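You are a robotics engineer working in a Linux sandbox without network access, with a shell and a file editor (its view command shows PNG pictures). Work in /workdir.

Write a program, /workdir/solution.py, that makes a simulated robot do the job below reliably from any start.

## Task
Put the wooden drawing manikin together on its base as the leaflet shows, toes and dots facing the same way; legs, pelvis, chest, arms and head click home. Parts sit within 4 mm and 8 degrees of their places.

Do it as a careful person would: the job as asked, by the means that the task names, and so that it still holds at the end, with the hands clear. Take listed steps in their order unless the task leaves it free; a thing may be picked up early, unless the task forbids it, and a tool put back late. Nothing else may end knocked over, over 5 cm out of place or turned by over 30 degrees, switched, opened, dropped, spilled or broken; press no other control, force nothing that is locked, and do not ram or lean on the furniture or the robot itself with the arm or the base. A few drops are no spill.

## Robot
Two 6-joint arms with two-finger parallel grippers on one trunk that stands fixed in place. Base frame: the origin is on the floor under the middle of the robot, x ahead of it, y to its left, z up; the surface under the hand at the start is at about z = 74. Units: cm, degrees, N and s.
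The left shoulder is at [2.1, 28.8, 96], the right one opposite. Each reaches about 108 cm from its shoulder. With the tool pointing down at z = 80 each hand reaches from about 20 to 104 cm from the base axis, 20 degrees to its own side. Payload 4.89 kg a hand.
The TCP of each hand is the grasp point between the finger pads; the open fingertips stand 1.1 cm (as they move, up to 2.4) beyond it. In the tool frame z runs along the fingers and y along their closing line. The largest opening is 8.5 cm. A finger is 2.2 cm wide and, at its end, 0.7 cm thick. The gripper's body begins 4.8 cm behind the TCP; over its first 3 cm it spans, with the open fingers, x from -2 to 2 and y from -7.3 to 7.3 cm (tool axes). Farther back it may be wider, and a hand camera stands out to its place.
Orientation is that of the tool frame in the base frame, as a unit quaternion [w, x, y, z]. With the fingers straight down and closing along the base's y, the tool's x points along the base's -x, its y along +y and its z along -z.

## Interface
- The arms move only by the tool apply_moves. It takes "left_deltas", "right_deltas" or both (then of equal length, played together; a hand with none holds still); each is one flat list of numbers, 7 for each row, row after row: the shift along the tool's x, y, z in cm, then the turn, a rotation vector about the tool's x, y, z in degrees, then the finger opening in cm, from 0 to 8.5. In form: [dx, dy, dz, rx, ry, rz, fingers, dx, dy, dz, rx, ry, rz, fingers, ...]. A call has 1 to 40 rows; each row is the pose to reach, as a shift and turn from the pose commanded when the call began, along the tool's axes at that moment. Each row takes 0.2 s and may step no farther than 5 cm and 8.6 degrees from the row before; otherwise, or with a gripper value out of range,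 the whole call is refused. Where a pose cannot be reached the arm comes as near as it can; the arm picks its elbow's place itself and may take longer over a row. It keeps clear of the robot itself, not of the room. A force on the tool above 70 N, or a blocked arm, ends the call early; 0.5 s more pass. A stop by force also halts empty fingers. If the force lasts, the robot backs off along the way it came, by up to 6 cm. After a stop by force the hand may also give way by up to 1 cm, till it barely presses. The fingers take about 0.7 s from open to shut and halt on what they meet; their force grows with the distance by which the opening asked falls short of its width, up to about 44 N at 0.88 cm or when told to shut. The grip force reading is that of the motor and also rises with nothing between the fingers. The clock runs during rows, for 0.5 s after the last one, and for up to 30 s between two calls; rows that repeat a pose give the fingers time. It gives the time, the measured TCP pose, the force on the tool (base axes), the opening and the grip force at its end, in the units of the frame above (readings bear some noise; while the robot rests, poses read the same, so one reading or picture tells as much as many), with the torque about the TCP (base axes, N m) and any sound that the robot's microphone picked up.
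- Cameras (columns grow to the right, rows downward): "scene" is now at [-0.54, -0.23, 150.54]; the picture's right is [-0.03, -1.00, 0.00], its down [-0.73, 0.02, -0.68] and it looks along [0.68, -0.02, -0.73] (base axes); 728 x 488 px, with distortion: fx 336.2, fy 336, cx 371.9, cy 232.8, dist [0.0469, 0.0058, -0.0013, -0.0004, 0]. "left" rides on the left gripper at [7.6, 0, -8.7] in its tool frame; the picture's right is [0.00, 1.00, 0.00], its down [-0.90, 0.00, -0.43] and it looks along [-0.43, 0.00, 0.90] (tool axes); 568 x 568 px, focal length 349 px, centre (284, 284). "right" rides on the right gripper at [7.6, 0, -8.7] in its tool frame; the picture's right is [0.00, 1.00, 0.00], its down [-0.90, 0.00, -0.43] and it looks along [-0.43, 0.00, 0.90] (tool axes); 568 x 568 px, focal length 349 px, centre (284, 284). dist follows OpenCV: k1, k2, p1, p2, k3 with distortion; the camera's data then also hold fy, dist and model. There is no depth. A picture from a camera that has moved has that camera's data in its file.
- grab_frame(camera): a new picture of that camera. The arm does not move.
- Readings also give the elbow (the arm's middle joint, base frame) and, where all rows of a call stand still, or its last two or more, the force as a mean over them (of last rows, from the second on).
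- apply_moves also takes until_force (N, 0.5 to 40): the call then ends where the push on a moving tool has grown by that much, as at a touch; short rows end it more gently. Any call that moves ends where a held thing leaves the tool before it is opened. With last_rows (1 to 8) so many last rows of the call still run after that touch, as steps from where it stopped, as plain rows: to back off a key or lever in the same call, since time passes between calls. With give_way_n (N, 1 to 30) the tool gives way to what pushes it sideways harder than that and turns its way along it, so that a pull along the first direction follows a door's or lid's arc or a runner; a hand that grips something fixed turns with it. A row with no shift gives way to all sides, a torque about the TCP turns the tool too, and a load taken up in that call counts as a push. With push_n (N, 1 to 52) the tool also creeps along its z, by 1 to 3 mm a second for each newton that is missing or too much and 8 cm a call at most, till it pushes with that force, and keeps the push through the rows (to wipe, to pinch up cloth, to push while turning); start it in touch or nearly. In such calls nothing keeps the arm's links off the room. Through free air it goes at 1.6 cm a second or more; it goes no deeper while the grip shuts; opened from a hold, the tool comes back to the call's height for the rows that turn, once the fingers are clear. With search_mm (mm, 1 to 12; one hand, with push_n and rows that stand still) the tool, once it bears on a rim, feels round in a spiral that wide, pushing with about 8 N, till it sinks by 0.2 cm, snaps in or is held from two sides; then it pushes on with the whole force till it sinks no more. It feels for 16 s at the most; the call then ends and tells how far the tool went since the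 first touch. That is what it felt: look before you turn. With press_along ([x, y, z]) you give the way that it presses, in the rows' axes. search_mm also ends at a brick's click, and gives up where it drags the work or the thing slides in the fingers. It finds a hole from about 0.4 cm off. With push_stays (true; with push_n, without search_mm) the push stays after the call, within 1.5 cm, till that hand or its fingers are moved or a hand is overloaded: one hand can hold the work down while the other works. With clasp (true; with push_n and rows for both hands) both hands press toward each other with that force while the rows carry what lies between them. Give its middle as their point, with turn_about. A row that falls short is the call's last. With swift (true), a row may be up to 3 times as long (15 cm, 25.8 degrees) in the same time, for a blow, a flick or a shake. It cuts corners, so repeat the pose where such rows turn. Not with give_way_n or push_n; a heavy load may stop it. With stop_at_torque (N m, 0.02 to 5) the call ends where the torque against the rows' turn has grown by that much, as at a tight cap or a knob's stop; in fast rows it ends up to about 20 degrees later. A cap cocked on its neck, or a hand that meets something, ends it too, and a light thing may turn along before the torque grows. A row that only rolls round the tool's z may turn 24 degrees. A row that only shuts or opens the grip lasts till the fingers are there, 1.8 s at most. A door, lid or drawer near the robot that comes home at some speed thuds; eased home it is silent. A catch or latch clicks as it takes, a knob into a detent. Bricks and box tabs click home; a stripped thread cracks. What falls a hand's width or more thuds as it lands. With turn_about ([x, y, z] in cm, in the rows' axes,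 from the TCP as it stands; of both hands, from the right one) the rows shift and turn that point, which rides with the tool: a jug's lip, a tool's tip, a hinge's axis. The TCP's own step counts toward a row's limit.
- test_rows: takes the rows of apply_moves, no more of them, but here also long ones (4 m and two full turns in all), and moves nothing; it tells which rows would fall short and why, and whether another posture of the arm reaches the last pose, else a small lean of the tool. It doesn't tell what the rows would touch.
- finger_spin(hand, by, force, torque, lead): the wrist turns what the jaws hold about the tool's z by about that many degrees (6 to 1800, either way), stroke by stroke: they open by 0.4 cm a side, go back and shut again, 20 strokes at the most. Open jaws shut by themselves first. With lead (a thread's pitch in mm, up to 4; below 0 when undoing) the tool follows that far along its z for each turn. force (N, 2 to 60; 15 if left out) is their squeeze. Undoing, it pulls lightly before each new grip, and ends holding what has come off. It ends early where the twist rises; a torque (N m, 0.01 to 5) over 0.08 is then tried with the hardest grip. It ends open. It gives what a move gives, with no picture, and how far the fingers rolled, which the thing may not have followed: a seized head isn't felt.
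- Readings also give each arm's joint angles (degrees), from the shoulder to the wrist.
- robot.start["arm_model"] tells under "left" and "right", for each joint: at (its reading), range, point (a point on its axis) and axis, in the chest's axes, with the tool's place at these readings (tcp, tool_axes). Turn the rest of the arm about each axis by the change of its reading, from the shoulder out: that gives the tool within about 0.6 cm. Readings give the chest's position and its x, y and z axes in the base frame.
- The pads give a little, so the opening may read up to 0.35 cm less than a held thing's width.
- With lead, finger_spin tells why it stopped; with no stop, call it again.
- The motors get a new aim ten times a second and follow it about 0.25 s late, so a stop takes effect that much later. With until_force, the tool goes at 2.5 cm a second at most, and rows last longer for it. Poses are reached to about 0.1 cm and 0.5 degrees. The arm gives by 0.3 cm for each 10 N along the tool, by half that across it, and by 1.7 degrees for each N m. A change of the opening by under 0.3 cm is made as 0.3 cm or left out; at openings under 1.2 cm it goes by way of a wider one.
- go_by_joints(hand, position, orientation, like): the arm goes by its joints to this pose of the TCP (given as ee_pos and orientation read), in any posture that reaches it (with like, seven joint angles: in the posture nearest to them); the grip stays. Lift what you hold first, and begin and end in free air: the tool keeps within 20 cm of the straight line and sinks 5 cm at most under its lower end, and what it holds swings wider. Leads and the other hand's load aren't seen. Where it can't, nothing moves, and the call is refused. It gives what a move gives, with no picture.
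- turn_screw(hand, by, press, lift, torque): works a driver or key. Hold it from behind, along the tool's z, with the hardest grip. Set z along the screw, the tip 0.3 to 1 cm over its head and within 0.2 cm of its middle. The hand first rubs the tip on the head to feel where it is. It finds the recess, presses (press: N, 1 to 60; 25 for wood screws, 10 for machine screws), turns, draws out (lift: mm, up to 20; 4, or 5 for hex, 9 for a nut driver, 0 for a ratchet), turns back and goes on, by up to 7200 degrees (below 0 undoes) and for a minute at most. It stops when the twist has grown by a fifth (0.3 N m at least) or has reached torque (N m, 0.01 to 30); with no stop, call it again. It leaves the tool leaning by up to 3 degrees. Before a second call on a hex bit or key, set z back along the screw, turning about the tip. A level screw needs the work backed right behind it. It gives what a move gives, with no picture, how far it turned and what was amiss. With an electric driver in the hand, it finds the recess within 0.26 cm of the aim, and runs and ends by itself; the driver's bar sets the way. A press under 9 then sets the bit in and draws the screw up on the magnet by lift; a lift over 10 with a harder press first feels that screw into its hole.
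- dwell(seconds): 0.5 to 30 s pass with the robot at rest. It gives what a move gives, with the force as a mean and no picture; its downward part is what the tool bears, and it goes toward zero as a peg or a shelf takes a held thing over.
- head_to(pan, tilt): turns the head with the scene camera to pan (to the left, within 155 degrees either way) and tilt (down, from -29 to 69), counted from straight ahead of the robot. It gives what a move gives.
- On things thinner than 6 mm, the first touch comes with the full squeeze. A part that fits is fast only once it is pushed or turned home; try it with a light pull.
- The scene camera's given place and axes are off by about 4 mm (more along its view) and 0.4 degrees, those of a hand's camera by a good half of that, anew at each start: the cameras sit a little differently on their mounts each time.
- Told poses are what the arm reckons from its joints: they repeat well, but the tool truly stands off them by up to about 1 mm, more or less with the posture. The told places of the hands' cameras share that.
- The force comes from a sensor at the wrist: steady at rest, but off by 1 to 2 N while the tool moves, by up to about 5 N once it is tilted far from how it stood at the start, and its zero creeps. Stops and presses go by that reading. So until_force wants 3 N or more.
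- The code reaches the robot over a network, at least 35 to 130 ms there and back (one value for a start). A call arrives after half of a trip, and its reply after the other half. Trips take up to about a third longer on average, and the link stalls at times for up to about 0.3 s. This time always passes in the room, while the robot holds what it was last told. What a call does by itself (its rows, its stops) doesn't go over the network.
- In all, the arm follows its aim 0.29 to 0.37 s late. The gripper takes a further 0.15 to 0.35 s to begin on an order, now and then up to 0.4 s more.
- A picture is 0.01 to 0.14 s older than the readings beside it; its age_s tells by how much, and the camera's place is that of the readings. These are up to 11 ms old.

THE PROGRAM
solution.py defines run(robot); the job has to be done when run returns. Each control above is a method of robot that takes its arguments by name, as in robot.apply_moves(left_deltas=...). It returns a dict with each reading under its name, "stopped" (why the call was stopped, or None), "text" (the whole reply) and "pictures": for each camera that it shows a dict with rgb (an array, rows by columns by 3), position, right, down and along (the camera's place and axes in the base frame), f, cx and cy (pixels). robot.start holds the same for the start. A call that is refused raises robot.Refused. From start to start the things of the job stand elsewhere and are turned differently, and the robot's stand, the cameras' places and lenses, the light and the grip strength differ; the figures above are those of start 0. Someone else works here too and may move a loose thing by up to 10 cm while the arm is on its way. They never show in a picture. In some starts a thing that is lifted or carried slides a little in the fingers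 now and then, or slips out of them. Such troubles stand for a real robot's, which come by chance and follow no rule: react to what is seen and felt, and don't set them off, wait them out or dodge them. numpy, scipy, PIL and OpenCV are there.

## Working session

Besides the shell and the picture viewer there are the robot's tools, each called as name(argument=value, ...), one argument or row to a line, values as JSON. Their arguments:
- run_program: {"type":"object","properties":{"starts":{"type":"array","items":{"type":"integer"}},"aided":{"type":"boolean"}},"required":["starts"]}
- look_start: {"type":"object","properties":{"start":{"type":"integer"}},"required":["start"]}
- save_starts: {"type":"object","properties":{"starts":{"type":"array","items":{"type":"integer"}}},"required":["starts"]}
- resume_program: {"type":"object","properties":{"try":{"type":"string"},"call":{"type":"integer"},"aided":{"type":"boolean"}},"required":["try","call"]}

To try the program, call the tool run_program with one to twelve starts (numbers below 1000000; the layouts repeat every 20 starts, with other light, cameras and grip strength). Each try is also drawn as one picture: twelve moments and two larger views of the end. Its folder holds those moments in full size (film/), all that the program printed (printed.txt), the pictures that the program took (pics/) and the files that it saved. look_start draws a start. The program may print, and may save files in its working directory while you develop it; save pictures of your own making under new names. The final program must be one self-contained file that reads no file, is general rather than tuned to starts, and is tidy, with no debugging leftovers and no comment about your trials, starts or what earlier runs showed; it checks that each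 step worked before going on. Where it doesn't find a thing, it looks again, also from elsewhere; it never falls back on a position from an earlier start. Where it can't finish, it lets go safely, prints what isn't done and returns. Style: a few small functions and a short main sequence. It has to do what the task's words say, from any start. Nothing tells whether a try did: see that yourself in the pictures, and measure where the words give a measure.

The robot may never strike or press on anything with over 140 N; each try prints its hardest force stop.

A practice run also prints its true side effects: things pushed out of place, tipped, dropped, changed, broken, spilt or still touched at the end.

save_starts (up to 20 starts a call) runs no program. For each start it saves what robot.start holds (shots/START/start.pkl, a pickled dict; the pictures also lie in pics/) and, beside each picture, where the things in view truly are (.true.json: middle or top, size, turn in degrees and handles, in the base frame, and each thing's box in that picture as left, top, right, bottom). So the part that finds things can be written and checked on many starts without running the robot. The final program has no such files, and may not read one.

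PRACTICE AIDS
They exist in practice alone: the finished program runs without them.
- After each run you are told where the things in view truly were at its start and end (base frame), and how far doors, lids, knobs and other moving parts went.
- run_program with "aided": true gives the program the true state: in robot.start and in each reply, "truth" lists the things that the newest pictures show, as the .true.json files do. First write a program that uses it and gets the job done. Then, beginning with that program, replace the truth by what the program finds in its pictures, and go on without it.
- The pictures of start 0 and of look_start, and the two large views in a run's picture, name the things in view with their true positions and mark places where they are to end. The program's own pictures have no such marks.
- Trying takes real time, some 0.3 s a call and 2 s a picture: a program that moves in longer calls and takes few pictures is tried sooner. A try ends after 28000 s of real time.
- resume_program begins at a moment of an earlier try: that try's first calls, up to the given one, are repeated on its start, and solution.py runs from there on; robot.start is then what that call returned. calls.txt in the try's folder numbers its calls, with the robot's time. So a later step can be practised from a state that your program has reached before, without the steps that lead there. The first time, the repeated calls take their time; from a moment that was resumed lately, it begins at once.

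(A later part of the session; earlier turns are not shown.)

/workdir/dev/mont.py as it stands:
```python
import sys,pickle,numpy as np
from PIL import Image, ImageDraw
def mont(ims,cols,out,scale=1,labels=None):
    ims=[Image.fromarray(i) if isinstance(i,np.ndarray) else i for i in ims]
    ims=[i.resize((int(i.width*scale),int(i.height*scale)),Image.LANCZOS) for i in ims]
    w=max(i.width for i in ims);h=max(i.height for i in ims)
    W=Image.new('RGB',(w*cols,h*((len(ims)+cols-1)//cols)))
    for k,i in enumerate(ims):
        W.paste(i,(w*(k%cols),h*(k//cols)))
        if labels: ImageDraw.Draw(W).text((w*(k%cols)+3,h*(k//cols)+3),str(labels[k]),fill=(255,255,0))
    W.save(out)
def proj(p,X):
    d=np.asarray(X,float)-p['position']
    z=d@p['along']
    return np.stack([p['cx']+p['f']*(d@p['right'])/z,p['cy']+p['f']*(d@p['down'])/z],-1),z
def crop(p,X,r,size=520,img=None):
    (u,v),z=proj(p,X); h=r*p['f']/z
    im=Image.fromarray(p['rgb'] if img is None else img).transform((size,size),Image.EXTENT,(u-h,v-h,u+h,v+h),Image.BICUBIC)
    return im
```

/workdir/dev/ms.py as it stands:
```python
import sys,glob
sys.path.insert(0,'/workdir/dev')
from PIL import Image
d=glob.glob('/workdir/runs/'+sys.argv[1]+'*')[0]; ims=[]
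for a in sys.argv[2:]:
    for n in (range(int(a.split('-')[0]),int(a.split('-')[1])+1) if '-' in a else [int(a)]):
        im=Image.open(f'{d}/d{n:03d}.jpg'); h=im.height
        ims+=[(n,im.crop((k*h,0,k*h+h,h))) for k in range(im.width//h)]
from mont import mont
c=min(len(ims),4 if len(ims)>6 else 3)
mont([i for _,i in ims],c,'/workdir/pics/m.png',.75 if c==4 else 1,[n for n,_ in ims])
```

run_program(
  starts=[120,121,122,123,124,125,126,127,128,129],
)

```text
start 120: the program ran to its end; ended at 937 s after 447 calls; force stops 0; side effects: none; picture: runs/048_start120/film.png
truly, at the start (base frame, cm): manikin base middle [63.1, -8.2, 74.9], turned -161.0 degrees; waist ball middle [90.1, 18.0, 74.9], turned -12.0 degrees; straight leg middle [59.8, -27.9, 75.1], turned -92.0 degrees; bent leg middle [63.8, 14.6, 75.1], turned -106.0 degrees; pelvis block middle [76.9, -19.1, 75.1], turned -11.0 degrees; chest block middle [85.5, 3.0, 75.7], turned -131.0 degrees; straight arm middle [78.1, 15.9, 74.7], turned -107.0 degrees; bent arm middle [69.8, -34.8, 74.6], turned -110.0 degrees; manikin head middle [84.0, -32.1, 75.4], turned -139.0 degrees
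truly, at the end (base frame, cm): manikin base middle [72.9, 2.9, 74.9], turned -22.0 degrees; waist ball middle [73.2, 3.8, 93.7], turned -66.0 degrees; straight leg middle [74.2, 2.3, 83.0], turned -21.0 degrees; bent leg middle [71.0, 2.1, 83.0], turned -20.0 degrees; pelvis block middle [73.2, 3.8, 92.9], turned -23.0 degrees; chest block middle [73.2, 3.8, 98.4], turned -22.0 degrees; straight arm middle [69.9, 5.2, 93.9], turned -24.0 degrees; bent arm middle [78.9, 1.4, 102.4], turned -23.0 degrees; manikin head middle [73.2, 3.8, 103.1], turned -127.0 degrees; crayon box middle [68.0, 58.5, 74.8], turned 7.0 degrees; red mailer right inner wall middle [68.7, 67.6, 74.1], turned to 0.0 degrees (shut 90.0, open 0.0); red mailer right front ear middle [61.0, 74.3, 74.1], turned to -0.0 degrees (shut 90.0, open 0.0); red mailer right wall top middle [68.7, 70.5, 74.1], turned to -0.0 degrees (shut 90.0, open 0.0); nib box middle [79.0, 58.0, 74.8], turned -100.0 degrees; red mailer right outer wall middle [68.7, 73.5, 74.1], turned to -0.0 degrees (shut 90.0, open 0.0)
truly, parts that move: red mailer right inner wall turns from 90 (shut) to 0 (open) degrees: 0 at the start, 0 to 0 on the way, 0 at the end; red mailer right front ear turns from 90 (shut) to 0 (open) degrees: -0 at the start, -0 to -0 on the way, -0 at the end; red mailer right wall top turns from 90 (shut) to 0 (open) degrees: -0 at the start, -0 to -0 on the way, -0 at the end; red mailer right outer wall turns from 90 (shut) to 0 (open) degrees: -0 at the start, -0 to -0 on the way, -0 at the end
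The manikin is together.

start 121: the program ran to its end; ended at 1429 s after 723 calls; force stops 0; side effects: none; picture: runs/048_start121/film.png
truly, at the start (base frame, cm): manikin base middle [97.2, -5.0, 74.9], turned 74.0 degrees; waist ball middle [69.2, 9.6, 74.9], turned -158.0 degrees; straight leg middle [73.2, -24.6, 75.1], turned -72.0 degrees; bent leg middle [72.2, 28.0, 75.1], turned -99.0 degrees; pelvis block middle [79.3, -8.2, 75.1], turned 60.0 degrees; chest block middle [86.1, 15.2, 75.7], turned -37.0 degrees; straight arm middle [88.7, 36.0, 74.7], turned -83.0 degrees; bent arm middle [85.2, -21.2, 74.6], turned -81.0 degrees; manikin head middle [70.5, -6.7, 75.4], turned -15.0 degrees
truly, at the end (base frame, cm): manikin base middle [77.7, 2.8, 74.9], turned -24.0 degrees; waist ball middle [78.0, 3.6, 93.7], turned 102.0 degrees; straight leg middle [78.9, 2.2, 83.0], turned -24.0 degrees; bent leg middle [75.8, 2.0, 83.0], turned -23.0 degrees; pelvis block middle [78.0, 3.7, 92.9], turned -24.0 degrees; chest block middle [78.0, 3.7, 98.4], turned -24.0 degrees; straight arm middle [74.8, 5.2, 93.9], turned -27.0 degrees; bent arm middle [83.6, 1.1, 102.4], turned -25.0 degrees; manikin head middle [78.1, 3.6, 103.1], turned 52.0 degrees
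truly, parts that move: red mailer right inner wall turns from 90 (shut) to 0 (open) degrees: 0 at the start, 0 to 0 on the way, 0 at the end; red mailer right wall top turns from 90 (shut) to 0 (open) degrees: -0 at the start, -0 to -0 on the way, -0 at the end
Trouble: the waist ball could not be lined up
Trouble: the waist ball could not be lined up
Trouble: the waist ball could not be lined up
Trouble: the waist ball could not be lined up
The manikin is together.

start 122: the program ran to its end; ended at 924 s after 455 calls; force stops 0; side effects: none; picture: runs/048_start122/film.png
truly, at the start (base frame, cm): manikin base middle [71.7, 4.3, 74.9], turned -72.0 degrees; waist ball middle [87.7, 10.3, 74.9], turned 54.0 degrees; straight leg middle [68.7, -20.2, 75.1], turned -110.0 degrees; bent leg middle [67.3, 25.0, 75.1], turned -99.0 degrees; pelvis block middle [92.6, -15.4, 75.1], turned -180.0 degrees; chest block middle [86.6, -1.9, 75.7], turned 178.0 degrees; straight arm middle [84.8, 29.8, 74.7], turned -105.0 degrees; bent arm middle [82.9, -27.7, 74.6], turned -51.0 degrees; manikin head middle [82.8, -11.7, 75.4], turned 113.0 degrees
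truly, at the end (base frame, cm): manikin base middle [73.0, 3.1, 74.9], turned -22.0 degrees; waist ball middle [73.4, 4.0, 93.7], turned -16.0 degrees; straight leg middle [74.3, 2.5, 83.0], turned -22.0 degrees; bent leg middle [71.2, 2.3, 83.0], turned -22.0 degrees; pelvis block middle [73.4, 4.0, 92.9], turned -22.0 degrees; chest block middle [73.4, 4.0, 98.4], turned -23.0 degrees; straight arm middle [70.1, 5.5, 93.9], turned -24.0 degrees; bent arm middle [79.1, 1.7, 102.4], turned -22.0 degrees; manikin head middle [73.5, 4.1, 103.1], turned -128.0 degrees; crayon box middle [73.0, 68.5, 74.8], turned 7.0 degrees
The manikin is together.

start 123: the program ran to its end; ended at 1046 s after 460 calls; force stops 0; side effects: none; picture: runs/048_start123/film.png
truly, at the start (base frame, cm): manikin base middle [67.6, 7.5, 74.9], turned -77.0 degrees; waist ball middle [76.6, 38.2, 74.9], turned 11.0 degrees; straight leg middle [65.0, -14.7, 75.1], turned -92.0 degrees; bent leg middle [64.4, 29.9, 75.1], turned -101.0 degrees; pelvis block middle [90.3, -0.1, 75.1], turned 153.0 degrees; chest block middle [90.9, 18.6, 75.7], turned 177.0 degrees; straight arm middle [84.0, 32.6, 74.7], turned -92.0 degrees; bent arm middle [76.0, -22.0, 74.6], turned -105.0 degrees; manikin head middle [88.7, 6.3, 75.4], turned -84.0 degrees
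truly, at the end (base frame, cm): manikin base middle [73.0, 2.8, 74.9], turned -23.0 degrees; waist ball middle [73.3, 3.7, 93.7], turned -116.0 degrees; straight leg middle [74.3, 2.2, 83.0], turned -23.0 degrees; bent leg middle [71.1, 2.0, 83.0], turned -22.0 degrees; pelvis block middle [73.4, 3.7, 92.9], turned -23.0 degrees; chest block middle [73.4, 3.7, 98.4], turned -23.0 degrees; straight arm middle [70.1, 5.1, 93.9], turned -24.0 degrees; bent arm middle [79.0, 1.2, 102.4], turned -24.0 degrees; manikin head middle [73.4, 3.7, 103.2], turned 52.0 degrees; crayon box middle [68.0, 73.5, 74.8], turned 7.0 degrees
Trouble: the base is not where it was
The manikin is together.

start 124: the program ran to its end; ended at 998 s after 486 calls; force stops 0; side effects: none; picture: runs/048_start124/film.png
truly, at the start (base frame, cm): manikin base middle [76.8, 5.1, 74.9], turned -163.0 degrees; waist ball middle [63.9, 39.8, 74.9], turned -110.0 degrees; straight leg middle [65.2, -23.6, 75.1], turned -90.0 degrees; bent leg middle [66.6, 26.1, 75.1], turned -97.0 degrees; pelvis block middle [94.5, -10.3, 75.1], turned -101.0 degrees; chest block middle [90.8, 15.2, 75.7], turned -148.0 degrees; straight arm middle [88.4, 35.4, 74.7], turned -59.0 degrees; bent arm middle [77.8, -24.1, 74.6], turned -48.0 degrees; manikin head middle [76.0, -36.3, 75.4], turned 87.0 degrees
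truly, at the end (base frame, cm): manikin base middle [73.1, 3.1, 74.9], turned -23.0 degrees; waist ball middle [73.4, 4.0, 93.7], turned 111.0 degrees; straight leg middle [74.3, 2.5, 83.0], turned -24.0 degrees; bent leg middle [71.2, 2.3, 83.0], turned -22.0 degrees; pelvis block middle [73.5, 4.0, 92.9], turned -22.0 degrees; chest block middle [73.5, 4.0, 98.4], turned -24.0 degrees; straight arm middle [70.2, 5.5, 93.9], turned -26.0 degrees; bent arm middle [79.1, 1.5, 102.4], turned -24.0 degrees; manikin head middle [73.5, 4.0, 103.1], turned -129.0 degrees; crayon box middle [73.0, 68.5, 74.8], turned 7.0 degrees
truly, parts that move: red mailer right inner wall turns from 90 (shut) to 0 (open) degrees: 0 at the start, 0 to 0 on the way, 0 at the end; red mailer right wall top turns from 90 (shut) to 0 (open) degrees: -0 at the start, -0 to -0 on the way, -0 at the end; red mailer right outer wall turns from 90 (shut) to 0 (open) degrees: -0 at the start, -0 to -0 on the way, -0 at the end; red mailer right front ear turns from 90 (shut) to 0 (open) degrees: -0 at the start, -0 to -0 on the way, -0 at the end
Trouble: the straight leg is no longer in the fingers
The manikin is together.

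start 125: the program ran to its end; ended at 874 s after 418 calls; force stops 0; side effects: none; picture: runs/048_start125/film.png
truly, at the start (base frame, cm): manikin base middle [70.4, -1.5, 74.9], turned 162.0 degrees; waist ball middle [89.0, -18.6, 74.9], turned -89.0 degrees; straight leg middle [59.4, -24.5, 75.1], turned -89.0 degrees; bent leg middle [66.2, 24.2, 75.1], turned -88.0 degrees; pelvis block middle [79.3, -16.0, 75.1], turned 147.0 degrees; chest block middle [87.4, 16.6, 75.7], turned 127.0 degrees; straight arm middle [85.6, 25.8, 74.7], turned -88.0 degrees; bent arm middle [67.3, -22.2, 74.6], turned -88.0 degrees; manikin head middle [86.3, -3.2, 75.4], turned -158.0 degrees
truly, at the end (base frame, cm): manikin base middle [73.1, 3.5, 74.9], turned -22.0 degrees; waist ball middle [73.5, 4.4, 93.7], turned 80.0 degrees; straight leg middle [74.4, 2.9, 83.0], turned -22.0 degrees; bent leg middle [71.3, 2.7, 83.0], turned -21.0 degrees; pelvis block middle [73.5, 4.4, 92.9], turned -23.0 degrees; chest block middle [73.5, 4.4, 98.4], turned -23.0 degrees; straight arm middle [70.2, 5.8, 93.9], turned -24.0 degrees; bent arm middle [79.2, 2.1, 102.4], turned -22.0 degrees; manikin head middle [73.5, 4.4, 103.1], turned 52.0 degrees; crayon box middle [68.0, 63.5, 74.8], turned 7.0 degrees; red mailer right inner wall middle [68.7, 72.6, 74.1], turned to 0.0 degrees (shut 90.0, open 0.0); nib box middle [79.0, 63.0, 74.8], turned -100.0 degrees; red mailer right front ear middle [61.1, 79.3, 74.1], turned to -0.0 degrees (shut 90.0, open 0.0); red mailer right wall top middle [68.7, 75.5, 74.1], turned to -0.0 degrees (shut 90.0, open 0.0)
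truly, parts that move: red mailer right inner wall turns from 90 (shut) to 0 (open) degrees: 0 at the start, 0 to 0 on the way, 0 at the end; red mailer right front ear turns from 90 (shut) to 0 (open) degrees: -0 at the start, -0 to -0 on the way, -0 at the end; red mailer right wall top turns from 90 (shut) to 0 (open) degrees: -0 at the start, -0 to -0 on the way, -0 at the end
The manikin is together.

start 126: the program ran to its end; ended at 830 s after 391 calls; force stops 0; side effects: none; picture: runs/048_start126/film.png
truly, at the start (base frame, cm): manikin base middle [77.1, 9.3, 74.9], turned 178.0 degrees; waist ball middle [75.6, 22.3, 74.9], turned -8.0 degrees; straight leg middle [61.9, -23.4, 75.1], turned -94.0 degrees; bent leg middle [64.8, 22.3, 75.1], turned -84.0 degrees; pelvis block middle [76.3, -6.6, 75.1], turned 82.0 degrees; chest block middle [63.6, 41.2, 75.7], turned 138.0 degrees; straight arm middle [77.8, 37.9, 74.7], turned -114.0 degrees; bent arm middle [83.7, -23.6, 74.6], turned -91.0 degrees; manikin head middle [64.0, 0.6, 75.4], turned -50.0 degrees
truly, at the end (base frame, cm): manikin base middle [74.1, 6.3, 74.9], turned -22.0 degrees; waist ball middle [74.4, 7.2, 93.7], turned 29.0 degrees; straight leg middle [75.4, 5.8, 83.0], turned -22.0 degrees; bent leg middle [72.2, 5.5, 83.0], turned -21.0 degrees; pelvis block middle [74.5, 7.2, 92.9], turned -21.0 degrees; chest block middle [74.5, 7.2, 98.4], turned -21.0 degrees; straight arm middle [71.1, 8.6, 93.9], turned -24.0 degrees; bent arm middle [80.2, 5.0, 102.4], turned -22.0 degrees; manikin head middle [74.5, 7.2, 103.2], turned 55.0 degrees; crayon box middle [68.0, 68.5, 74.8], turned 7.0 degrees
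truly, parts that move: red mailer right inner wall turns from 90 (shut) to 0 (open) degrees: 0 at the start, 0 to 0 on the way, 0 at the end; red mailer right wall top turns from 90 (shut) to 0 (open) degrees: -0 at the start, -0 to -0 on the way, -0 at the end; red mailer right outer wall turns from 90 (shut) to 0 (open) degrees: -0 at the start, -0 to -0 on the way, -0 at the end; red mailer right front ear turns from 90 (shut) to 0 (open) degrees: -0 at the start, -0 to -0 on the way, -0 at the end; red mailer right back ear turns from 90 (shut) to 0 (open) degrees: 0 at the start, 0 to 0 on the way, 0 at the end
The manikin is together.

start 127: the program ran to its end; ended at 935 s after 437 calls; force stops 0; side effects: none; picture: runs/048_start127/film.png
truly, at the start (base frame, cm): manikin base middle [76.3, -3.6, 74.9], turned 13.0 degrees; waist ball middle [69.9, -18.5, 74.9], turned -5.0 degrees; straight leg middle [59.4, -27.3, 75.1], turned -92.0 degrees; bent leg middle [62.8, 15.9, 75.1], turned -95.0 degrees; pelvis block middle [62.4, -4.5, 75.1], turned -47.0 degrees; chest block middle [90.5, -3.8, 75.7], turned 54.0 degrees; straight arm middle [81.7, 21.6, 74.7], turned -93.0 degrees; bent arm middle [68.5, -32.6, 74.6], turned -70.0 degrees; manikin head middle [86.2, -15.2, 75.4], turned 121.0 degrees; leaflet middle [107.7, 23.7, 87.3], turned -89.0 degrees
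truly, at the end (base frame, cm): manikin base middle [73.1, 3.0, 74.9], turned -22.0 degrees; waist ball middle [73.4, 3.9, 93.7], turned 28.0 degrees; straight leg middle [74.4, 2.4, 83.0], turned -21.0 degrees; bent leg middle [71.2, 2.2, 83.0], turned -21.0 degrees; pelvis block middle [73.4, 3.9, 92.9], turned -22.0 degrees; chest block middle [73.4, 3.9, 98.4], turned -22.0 degrees; straight arm middle [70.1, 5.3, 93.9], turned -23.0 degrees; bent arm middle [79.1, 1.6, 102.4], turned -22.0 degrees; manikin head middle [73.4, 3.9, 103.1], turned 80.0 degrees; crayon box middle [68.0, 63.5, 74.8], turned 7.0 degrees; red mailer right inner wall middle [68.7, 72.6, 74.1], turned to 0.0 degrees (shut 90.0, open 0.0); nib box middle [79.0, 63.0, 74.8], turned -100.0 degrees; red mailer right front ear middle [61.1, 79.3, 74.1], turned to -0.0 degrees (shut 90.0, open 0.0); red mailer right wall top middle [68.7, 75.5, 74.1], turned to -0.0 degrees (shut 90.0, open 0.0)
truly, parts that move: red mailer right inner wall turns from 90 (shut) to 0 (open) degrees: 0 at the start, 0 to 0 on the way, 0 at the end; red mailer right wall top turns from 90 (shut) to 0 (open) degrees: -0 at the start, -0 to -0 on the way, -0 at the end; red mailer right front ear turns from 90 (shut) to 0 (open) degrees: -0 at the start, -0 to -0 on the way, -0 at the end
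Trouble: the head is no longer in the fingers
The manikin is together.

start 128: the program ran to its end; ended at 930 s after 362 calls; force stops 0; side effects: mk leg straight on the floor; mk waist on the floor; picture: runs/048_start128/film.png
truly, at the start (base frame, cm): manikin base middle [81.2, -16.7, 74.9], turned -134.0 degrees; waist ball middle [62.3, -0.9, 74.9], turned 112.0 degrees; straight leg middle [68.1, -40.1, 75.1], turned -53.0 degrees; bent leg middle [69.0, 15.3, 75.1], turned -97.0 degrees; pelvis block middle [98.8, -7.9, 75.1], turned 42.0 degrees; chest block middle [82.5, 8.6, 75.7], turned -63.0 degrees; straight arm middle [87.5, 19.0, 74.7], turned -73.0 degrees; bent arm middle [89.7, -42.0, 74.6], turned -104.0 degrees; manikin head middle [65.8, -23.1, 75.4], turned 127.0 degrees
truly, at the end (base frame, cm): manikin base middle [74.0, -1.0, 74.9], turned -22.0 degrees; straight leg middle [52.1, -5.0, 1.0], turned -114.0 degrees; bent leg middle [69.0, 15.3, 75.1], turned -97.0 degrees; pelvis block middle [98.8, -7.9, 75.1], turned 42.0 degrees; chest block middle [82.5, 8.6, 75.7], turned -63.0 degrees; straight arm middle [87.5, 19.0, 74.7], turned -73.0 degrees; bent arm middle [89.7, -42.0, 74.6], turned -104.0 degrees; manikin head middle [65.8, -23.1, 75.4], turned 127.0 degrees; crayon box middle [73.0, 53.5, 74.8], turned 7.0 degrees; red mailer right front ear middle [66.1, 69.3, 74.1], turned to -0.0 degrees (shut 90.0, open 0.0); red mailer right inner wall middle [73.7, 62.6, 74.1], turned to 0.0 degrees (shut 90.0, open 0.0); red mailer right wall top middle [73.7, 65.5, 74.1], turned to -0.0 degrees (shut 90.0, open 0.0); red mailer right outer wall middle [73.7, 68.5, 74.1], turned to -0.0 degrees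 (shut 90.0, open 0.0)
truly, parts that move: red mailer right inner wall turns from 90 (shut) to 0 (open) degrees: 0 at the start, 0 to 0 on the way, 0 at the end; red mailer right wall top turns from 90 (shut) to 0 (open) degrees: -0 at the start, -0 to -0 on the way, -0 at the end; red mailer right front ear turns from 90 (shut) to 0 (open) degrees: -0 at the start, -0 to -0 on the way, -0 at the end; red mailer right outer wall turns from 90 (shut) to 0 (open) degrees: -0 at the start, -0 to -0 on the way, -0 at the end
Trouble: the straight leg is no longer in the fingers
Trouble: the straight leg has not been seen
Trouble: the straight leg has not been seen
Trouble: the straight leg has not been seen
Trouble: the straight leg has not been seen
Not done: the straight leg is not on; the bent leg is not on; the pelvis is not on; the waist ball is not on; the chest is not on; the bent arm is not on; the straight arm is not on; the head is not on

start 129: the program ran to its end; ended at 861 s after 417 calls; force stops 0; side effects: none; picture: runs/048_start129/film.png
truly, at the start (base frame, cm): manikin base middle [69.3, 8.7, 74.9], turned 79.0 degrees; waist ball middle [62.9, -4.4, 74.9], turned 153.0 degrees; straight leg middle [64.9, -18.7, 75.1], turned -101.0 degrees; bent leg middle [62.0, 27.4, 75.1], turned -99.0 degrees; pelvis block middle [89.5, -19.0, 75.1], turned 52.0 degrees; chest block middle [74.0, 50.1, 75.7], turned -50.0 degrees; straight arm middle [75.7, 27.8, 74.7], turned -91.0 degrees; bent arm middle [78.2, -22.1, 74.6], turned -94.0 degrees; manikin head middle [82.3, 14.7, 75.4], turned 81.0 degrees
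truly, at the end (base frame, cm): manikin base middle [72.9, 3.3, 74.9], turned -22.0 degrees; waist ball middle [73.3, 4.3, 93.7], turned 162.0 degrees; straight leg middle [74.2, 2.8, 83.0], turned -22.0 degrees; bent leg middle [71.1, 2.5, 83.0], turned -20.0 degrees; pelvis block middle [73.3, 4.3, 92.9], turned -22.0 degrees; chest block middle [73.3, 4.3, 98.4], turned -22.0 degrees; straight arm middle [70.0, 5.6, 93.9], turned -22.0 degrees; bent arm middle [79.0, 2.0, 102.4], turned -22.0 degrees; manikin head middle [73.3, 4.3, 103.1], turned 51.0 degrees; crayon box middle [68.0, 73.5, 74.8], turned 7.0 degrees
truly, parts that move: red mailer right inner wall turns from 90 (shut) to 0 (open) degrees: 0 at the start, 0 to 0 on the way, 0 at the end; red mailer right wall top turns from 90 (shut) to 0 (open) degrees: -0 at the start, -0 to -0 on the way, -0 at the end; red mailer right back ear turns from 90 (shut) to 0 (open) degrees: 0 at the start, 0 to 0 on the way, 0 at the end; red mailer right outer wall turns from 90 (shut) to 0 (open) degrees: -0 at the start, -0 to -0 on the way, -0 at the end
The manikin is together.
```

```bash
cd /workdir && awk '/===== waist/{f=1} /===== chest/{f=0} f' runs/048_start121/log.txt | cut -c1-150 | grep -v survey | head -48; echo ....; awk '/===== straight leg/{f=1} f' runs/048_start128/log.txt | cut -c1-150 | head -14
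```

```text
===== waist ball robot time 564.3 cpu 66
38 examine waist ball m=1.00 d=[-0.02 0.00 0.04 | 0.4 -0.2 3.6] 1.00 1.00 1.00 1.00 1.00 1.00 1.00 1.00 1.00 1.00 1.00 1.00 1.00 1.00 1.00 1.00 1.00 
39 before grip waist ball m=0.87 d=[0.01 0.02 0.01 | 0.1 -0.7 -0.2] 
gripped t 592.6 [69.27 10.44 76.67] F [-1.3, -1.0, 0.0] T [0.11, -0.12, 0.11] w 2.89 g 31.2 stop  {}
40 held waist ball m=1.00 d=[-0.09 0.04 -0.00 | -1.0 -0.3 0.2] 0.81 [0.04 -0.11 -0.02 | -0.5 -0.9 0.1]
41 held waist ball m=0.65 d=[-0.05 0.18 -0.01 | 4.4 1.1 -0.0] 0.92 [0.02 0.02 -0.06 | -1.3 4.2 1.1]
   off [0.26 -0.01 0.85 | 0.4 -4.6 -0.0]
42 held waist ball m=0.65 d=[0.04 0.03 -0.06 | 5.1 2.7 -0.1] 0.87 [-0.12 0.02 0.11 | -0.7 5.7 0.6]
   off [0.13 0.01 -0.03 | 2.3 -5.4 -0.0]
43 held waist ball m=0.63 d=[0.00 0.05 0.10 | -4.3 -3.2 -0.1] 0.91 [-0.05 0.03 -0.01 | 0.2 0.6 0.2]
   off [0.04 0.02 -0.01 | 0.3 -0.9 -0.1]
touch h=1.94 t 616.5 [77.45  4.61 97.33] F [0.0, -1.7, 0.0] T [0.05, -0.05, 0.14] w 2.96 g 30.7 stop stopped in row 18  {}
touch h=0.68 t 625.6 [77.46  4.71 96.07] F [1.2, -1.0, 0.3] T [0.08, -0.02, 0.11] w 2.93 g 30.6 stop stopped in row 16  {}
   lifted [ 0.1 -0.1 -0.5]
44 held waist ball m=0.61 d=[-0.03 0.05 -0.02 | -0.8 -0.2 0.0] 0.90 [0.08 0.02 -0.03 | 0.2 -0.8 -0.2]
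   off [0.41 -0.01 0.77 | 2.8 -9.4 -0.2]
45 held waist ball m=0.75 d=[-0.12 0.03 -0.00 | -2.3 -1.4 -0.1] 0.89 [0.15 -0.07 -0.09 | 0.3 -8.7 -0.1]
   off [-0.20 -0.02 0.15 | -4.1 7.8 0.2]
46 held waist ball m=0.62 d=[0.01 0.01 -0.01 | 2.4 1.6 -0.0] 0.88 [-0.08 0.01 0.04 | -0.1 2.8 0.1]
   off [0.08 0.01 -0.03 | 1.4 -2.8 0.0]
47 held waist ball m=0.64 d=[0.11 -0.02 0.07 | -3.9 -3.5 -0.1] 0.88 [-0.11 0.06 0.08 | -0.3 6.8 0.5]
   off [0.13 0.02 -0.08 | 3.0 -5.9 -0.4]
48 held waist ball m=0.77 d=[-0.16 0.05 0.01 | -0.4 1.7 -0.3] 0.89 [0.21 -0.05 -0.11 | 1.2 -10.1 -1.2]
   off [-0.28 0.01 0.14 | -3.5 9.8 -0.0]
49 held waist ball m=0.64 d=[0.04 0.06 0.07 | -3.6 -4.4 -0.4] 0.87 [-0.18 0.03 0.15 | -1.0 10.1 1.1]
   off [0.22 0.01 -0.06 | 3.9 -9.7 -0.6]
Trouble: the waist ball could not be lined up
===== waist ball robot time 698.9 cpu 84
51 examine waist ball m=1.00 d=[-0.01 0.00 -0.01 | 0.4 -0.0 -3.2] 1.00 1.00 1.00 1.00 1.00 1.00 1.00 1.00 1.00 1.00 1.00 1.00 1.00 1.00 1.00 1.00 1.00
52 before grip waist ball m=1.00 d=[-0.05 -0.03 -0.00 | -0.2 -0.5 -1.2] 
gripped t 732.0 [84.98 14.82 76.68] F [1.5, -0.9, -0.2] T [0.07, 0.15, 0.11] w 3.0 g 31.1 stop  {}
53 held waist ball m=1.00 d=[0.09 0.01 0.05 | -0.2 -0.3 -0.0] 0.89 [-0.09 0.02 0.02 | 0.1 -0.3 -0.1]
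54 held waist ball m=0.73 d=[-0.02 0.07 -0.09 | 3.0 1.4 0.0] 0.90 [0.01 0.00 0.05 | -0.5 3.3 0.4]
   off [0.10 0.02 0.84 | 1.0 -3.2 -0.1]
55 held waist ball m=0.60 d=[0.07 -0.02 0.10 | -3.4 -3.5 -0.4] 0.88 [-0.11 0.02 0.06 | -0.4 5.9 0.9]
   off [0.11 0.02 -0.03 | 2.1 -5.5 -0.5]
56 held waist ball m=0.53 d=[0.03 0.01 0.00 | 0.6 -1.1 0.1] 0.91 [-0.00 -0.01 0.01 | -0.9 -0.1 0.9]
   off [-0.02 -0.06 -0.04 | -1.1 -0.6 -0.0]
touch h=1.94 t 755.1 [77.44  4.62 97.38] F [0.4, -1.9, 0.1] T [0.08, 0.0, 0.12] w 2.96 g 30.3 stop stopped in row 17  {}
touch h=0.65 t 764.2 [77.43  4.76 96.09] F [0.5, -1.0, 0.4] T [0.14, 0.0, 0.12] w 2.96 g 30.7 stop stopped in row 16  {}
   lifted [ 0.3 -0.3  0. ]
57 held waist ball m=0.68 d=[-0.04 -0.05 0.06 | -4.7 -2.0 -0.3] 0.91 [0.11 -0.02 -0.07 | 1.1 -5.0 -0.5]
   off [0.14 0.06 0.87 | 0.7 -4.3 -0.6]
58 held waist ball m=0.68 d=[0.04 0.04 -0.06 | 4.1 2.3 -0.1] 0.89 [-0.10 0.03 0.08 | -0.6 4.7 0.4]
   off [0.07 0.01 -0.00 | 1.8 -4.4 -0.0]
59 held waist ball m=0.81 d=[-0.03 -0.10 -0.01 | -1.4 -0.3 -0.0] 0.90 [0.17 -0.06 -0.10 | 0.4 -8.5 -0.4]
   off [-0.17 0.01 0.11 | -3.7 7.6 0.3]
60 held waist ball m=0.66 d=[-0.00 0.04 -0.05 | 0.8 3.4 -0.1] 0.88 [-0.03 0.09 0.04 | 1.7 2.7 -1.5]
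....
===== straight leg robot time 125.5 cpu 29
5 examine straight leg m=0.96 d=[-0.02 -0.00 0.02 | -0.4 -0.1 -0.0] 0.96 0.96 0.84 0.77 0.71 0.96 0.96 0.96 0.86 0.76 0.63 0.96 0.96 0.92 0.62 0.59 0.
6 before grip straight leg m=0.88 d=[-0.01 -0.02 -0.00 | -0.2 -0.5 0.3] 
gripped t 153.3 [ 71.41 -42.97  76.71] F [3.3, 0.3, -0.3] T [-0.02, 0.38, 0.33] w 2.07 g 39.5 stop  {}
7 held straight leg m=0.80 d=[-0.01 0.07 -0.13 | 1.5 0.9 -0.4] 0.40 [-0.17 -0.01 0.19 | -0.5 1.7 0.2]
Trouble: the straight leg is no longer in the fingers
8 survey head m=0.00 d=[0.00 -0.00 -0.00 | -0.0 0.0 0.0] 0.00 0.00 0.00 0.00 0.00 0.00 
9 survey head m=0.00 d=[-0.00 -0.00 0.00 | 0.0 -0.0 -0.0] 0.00 0.00 0.00 0.00 0.00 0.00 
10 survey head m=0.00 d=[-0.00 -0.00 0.00 | 0.0 -0.0 -0.0] 0.00 0.00 0.00 0.00 0.00 0.00 
11 calibrate base m=0.94 d=[-0.08 0.01 -0.07 | 0.0 -0.0 0.2] [-0.00 0.00 0.03 | 0.0 0.0 -0.1]
12 calibrate base m=0.94 d=[-0.01 -0.01 0.06 | 0.0 -0.0 -0.2] [0.01 0.00 -0.00 | -0.0 -0.1 0.0]
===== straight leg robot time 353.7 cpu 95
Trouble: the straight leg has not been seen
13 survey chest m=0.00 d=[-0.00 -0.00 -0.00 | -0.0 -0.0 0.0] 0.00 0.00 0.00 0.00 0.00 0.00 
```

```bash
cd /workdir && python3 dev/ms.py 048_start121 41-46; cat src/30_vision.py | sed -n 1,188p
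```

```text
# ---------------------------------------------------------------- fitting models to pictures

LYING = (1, 1, .15, 3, 3, 15)
STANDING = (.5, .5, .1, .3, .3, 3)
SETTLED = (.2, .2, .1, .3, .3, .5)
HELD = (.3, .3, .3, 2, 2, 2)
FIXED = (.02, .02, .02, .02, .02, .02)


class Body:
    """A part that is taken to be at a pose, give or take the spread (cm along and degrees about x, y and z)."""

    def __init__(self, part, at, spread):
        self.part, self.at = part, at
        self.guess = shift(apply(at, part.middle))
        self.pivot = inv(at) @ self.guess
        self.spread = np.r_[spread[:3], np.radians(spread[3:])]
        self.match = 0


class View:
    """A picture, the pose of its camera, and the fingers that stand in it."""

    def __init__(self, picture, mount_error, fingers):
        self.rgb = picture["rgb"].astype(np.float32)
        self.camera = frame(picture["down"], picture["along"], picture["position"]) @ mount_error
        self.focal, self.centre = picture["f"], np.array([picture["cx"], picture["cy"]]) - .5
        self.fingers = [(FINGER, piece) for piece in fingers]

    def pixels(self, points):
        p = apply(inv(self.camera), points)
        return p[..., :2] / np.maximum(p[..., 2:], .5) * self.focal + self.centre

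    def on_plane(self, pixels, z):
        """Where the rays through these pixels meet a level plane."""
        rays = np.insert((pixels - self.centre) / self.focal, 2, 1, -1) @ self.camera[:3, :3].T
        return self.camera[:3, 3] + rays * (z - self.camera[2, 3]) / np.minimum(rays[..., 2:], -.01)

    def inside(self, pixels, border=0):
        return np.all((pixels >= border) & (pixels <= np.array(self.rgb.shape[1::-1]) - 1 - border), -1)

    def facing(self, pieces, at):
        """The pieces of a part at this pose, without the holes that are turned away."""
        eye = apply(inv(at), self.camera[:3, 3])
        return [(stuff, apply(at, points)) for stuff, points in pieces
                if stuff != HOLE or unit(eye - points[0])[2] * (1 if points[0, 2] else -1) > .2]

    def colours(self, pixels):
        return cv2.remap(self.rgb, pixels.astype(np.float32), None, cv2.INTER_LINEAR, borderMode=cv2.BORDER_REPLICATE)


def warmth(rgb):
    return np.log(rgb + 10) @ [1, .25, -1]


def paint(image, pixels, value):
    """Fills the convex hull of the pixels, and returns its corners' indices."""
    hull = cv2.convexHull(pixels.astype(np.float32), returnPoints=False)[:, 0]
    cv2.fillConvexPoly(image, np.round(pixels[hull] * 16).astype(np.int32), value, shift=4)
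    return hull


def pick_out(image, pixels):
    at = np.clip(pixels + .5, 0, np.array(image.shape[1::-1]) - 1).astype(int)
    return image[at[..., 1], at[..., 0]]


def outline(view, bodies):
    """Points on the outlines that should show: rows of position, normal in the picture, stuff, stuff behind, body."""
    eye = view.camera[:3, 3]
    pieces = [(stuff, points, -1) for stuff, points in view.fingers]
    pieces += [(*piece, k) for k, body in enumerate(bodies) for piece in view.facing(body.part.pieces, body.at)]
    base = [k for k, body in enumerate(bodies) if body.part not in ORDER]
    pieces.sort(key=lambda p: -np.inf if p[2] in base and p[0] in (STAINED, HOLE) else -norm(p[1].mean(0) - eye))
    stuffs = np.array([p[0] for p in pieces] + [NOTHING])
    owner = np.full(view.rgb.shape[:2], -1, np.int32)
    hulls = [world[paint(owner, view.pixels(world), i)] for i, (_, world, _) in enumerate(pieces)]
    rows = [np.zeros((0, 8))]
    for i, ((stuff, _, k), hull) in enumerate(zip(pieces, hulls)):
        if stuff == FINGER:
            continue
        loop = np.vstack([hull, hull[:1]])
        sides = np.diff(view.pixels(loop), axis=0)
        ends = np.r_[0, np.cumsum(norm(sides, axis=1))]
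        s = np.arange(.5, min(ends[-1], 3000), 6 if stuff == STAINED else 3)
        points = np.transpose([np.interp(s, ends, c) for c in loop.T])
        j = np.searchsorted(ends, s) - 1
        normals, at = sides[j, ::-1] * [1, -1] / np.diff(ends)[j, None], view.pixels(points)
        near, far = (stuffs[pick_out(owner, at + d * normals)] for d in (1.5, 3.5))
        clear = np.isin(near, (WOOD, STAINED) if stuff == HOLE else (NOTHING, STAINED, HOLE))
        seen = view.inside(at, 6) & (pick_out(owner, at - 1.5 * normals) == i) & clear & (near == far)
        if base and k not in base:
            x, y, z = apply(inv(bodies[base[0]].at), points).T
            seen &= (z > 1.9) | (np.hypot(x, y) > 6.4)
        rows.append(np.c_[points, normals, np.full(len(s), stuff), near, np.full(len(s), k)][seen])
    return np.vstack(rows)


def edge_offsets(view, rows, reach):
    """How many pixels outside of each outline point the picture has a fitting edge; NaN where it has none."""
    normals, stuff, behind = rows[:, None, 3:5], rows[:, 5:6], rows[:, 6:7]
    steps = np.arange(-reach - 3, reach + 3.1, .5)
    line = view.pixels(rows[:, None, :3]) + steps[:, None] * normals
    rgb = np.mean([view.colours(line + a * normals[..., ::-1] * [1, -1]) for a in (-1, 0, 1)], 0)
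    slope = norm(rgb[:, 8:-4] + rgb[:, 7:-5] - rgb[:, 5:-7] - rgb[:, 4:-8], axis=2) / 2
    within, without = rgb[:, 1:-11], rgb[:, 11:-1]
    brighter = within.sum(2) > without.sum(2)
    warmer = np.clip((warmth(within) - warmth(without)) / .15, 0, 1)
    yellower = np.clip(np.log((within + 10) / (without + 10)) @ [-1, 2, -1] / .1, 0, 1)
    score = slope * np.select([stuff == HOLE, stuff == STEEL, stuff == STAINED, behind == NOTHING],
                              [~brighter, .6, warmer, np.maximum(warmer, yellower)], np.maximum(brighter, yellower))
    score = score[:, 1:-1] * (slope[:, 1:-1] >= np.maximum(slope[:, 2:], slope[:, :-2]))
    best, each = (score / (1 + (steps[7:-7] / reach) ** 2)).argmax(1), np.arange(len(rows))
    a, b, c = (slope[each, best + i] for i in range(3))
    return np.where(score[each, best] > 14, steps[7 + best] + .25 * (a - c) / np.minimum(a - 2 * b + c, -1e-3), np.nan)


def fit(bodies, views, reaches=(18, 12, 8, 5, 3, 2, 2), mount_spread=1e-4):
    """Moves the bodies till their outlines lie on the pictures' edges, and notes what share of each does.

    Each camera may be off a little, and all alike by mount_spread; that shared error is returned.
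    """
    told = [view.camera for view in views]
    spread = np.concatenate([b.spread for b in bodies] + [np.repeat([.05, .001], 3)] * len(views)
                            + [np.repeat([1, .02], 3) * mount_spread])
    state = np.zeros((len(spread) // 6, 6))
    for reach in reaches:
        state[:len(bodies)] = [untwist(inv(b.guess) @ b.at @ b.pivot) for b in bodies]
        lhs, rhs = np.diag(spread ** -2), -state.ravel() / spread ** 2
        tally = np.zeros((2, len(bodies)))
        for v, view in enumerate(views, len(bodies)):
            rows = outline(view, bodies)
            if not len(rows):
                continue
            offsets, which = edge_offsets(view, rows, reach), rows[:, 7].astype(int)
            tally += [np.bincount(which, w, len(bodies)) for w in (np.abs(offsets) < 1, None)]
            p, normals = apply(inv(view.camera), rows[:, :3]), rows[:, 3:5]
            pull = np.c_[normals, -(normals * p[:, :2]).sum(1) / p[:, 2]] * view.focal / p[:, 2:]
            J = np.zeros((len(rows),) + state.shape)
            J[:, v] = J[:, -1] = -np.c_[pull, np.cross(p, pull)]
            for k, body in enumerate(bodies):
                M, own = inv(body.at @ body.pivot) @ view.camera, which == k
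                local = pull[own] @ M[:3, :3].T
                J[own, k] = np.c_[local, np.cross(apply(M, p[own]), local)]
            J = J.reshape(len(rows), -1)
            weight = np.nan_to_num(2 / (1 + (offsets / max(.5, reach / 4)) ** 2))
            lhs, rhs = lhs + J.T @ (J * weight[:, None]), rhs + J.T @ (weight * np.nan_to_num(offsets))
        step = np.linalg.solve(lhs, rhs).reshape(state.shape)
        state += step
        for k, body in enumerate(bodies):
            body.at = body.at @ body.pivot @ twist(step[k]) @ inv(body.pivot)
            body.match = tally[0, k] / max(tally[1, k], 15)
        for v, (view, camera) in enumerate(zip(views, told), len(bodies)):
            view.camera = camera @ twist(state[v] + state[-1])
    for view, camera in zip(views, told):
        view.camera = camera
    return twist(state[-1])


def search(body, others, views, motions):
    """The few of many motions that bring a body's outline onto the most edges, each unlike the better ones."""
    scores = np.zeros(len(motions))
    for view in views:
        rows = outline(view, [body] + others)
        rows = rows[(rows[:, 7] == 0) & (rows[:, 5] != HOLE)][::3]
        rgb = cv2.GaussianBlur(view.rgb, (0, 0), 1.5)
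        slopes = np.stack(np.gradient(np.dstack([rgb.mean(2) / 3, warmth(rgb) / .015]), axis=(1, 0)), -1)
        slopes *= ~cover(view, view.fingers)[..., None, None] / np.hypot(norm(slopes, axis=-1, keepdims=True), 1)
        for some in np.array_split(np.arange(len(motions)), 40):
            points = rows[:, :3] @ motions[some, :3, :3].transpose(0, 2, 1) + motions[some, None, :3, 3]
            light, warm = np.einsum("mpcd,pd->cmp", pick_out(slopes, view.pixels(points)), rows[:, 3:5])
            scores[some] += (light ** 4 - warm ** 3).sum(1)
    ranked = motions[np.argsort(-scores)[:500]]
    marks = np.array([apply(motion @ body.at, body.part.skin[::50]) for motion in ranked])
    return [ranked[k] for k in range(len(ranked)) if np.all(norm(marks[:k] - marks[k], axis=2).max(1) > .3)][:3]


def locate(part, at, figure, views, motions):
    """Bodies for a part and the figure, fitted to the views; if the part isn't at this pose, the motions are tried."""
    def fitted(motion):
        bodies = [Body(part, motion @ at, HELD), copy(figure)]
        fit(bodies, views, (10, 6, 4, 3, 2, 2))
        return bodies

    tries = [fitted(np.eye(4))]
    if tries[0][0].match < .75:
        tries += map(fitted, search(Body(part, at, HELD), tries[0][1:], views, motions))
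    return max(tries, key=lambda bodies: bodies[0].match)
```

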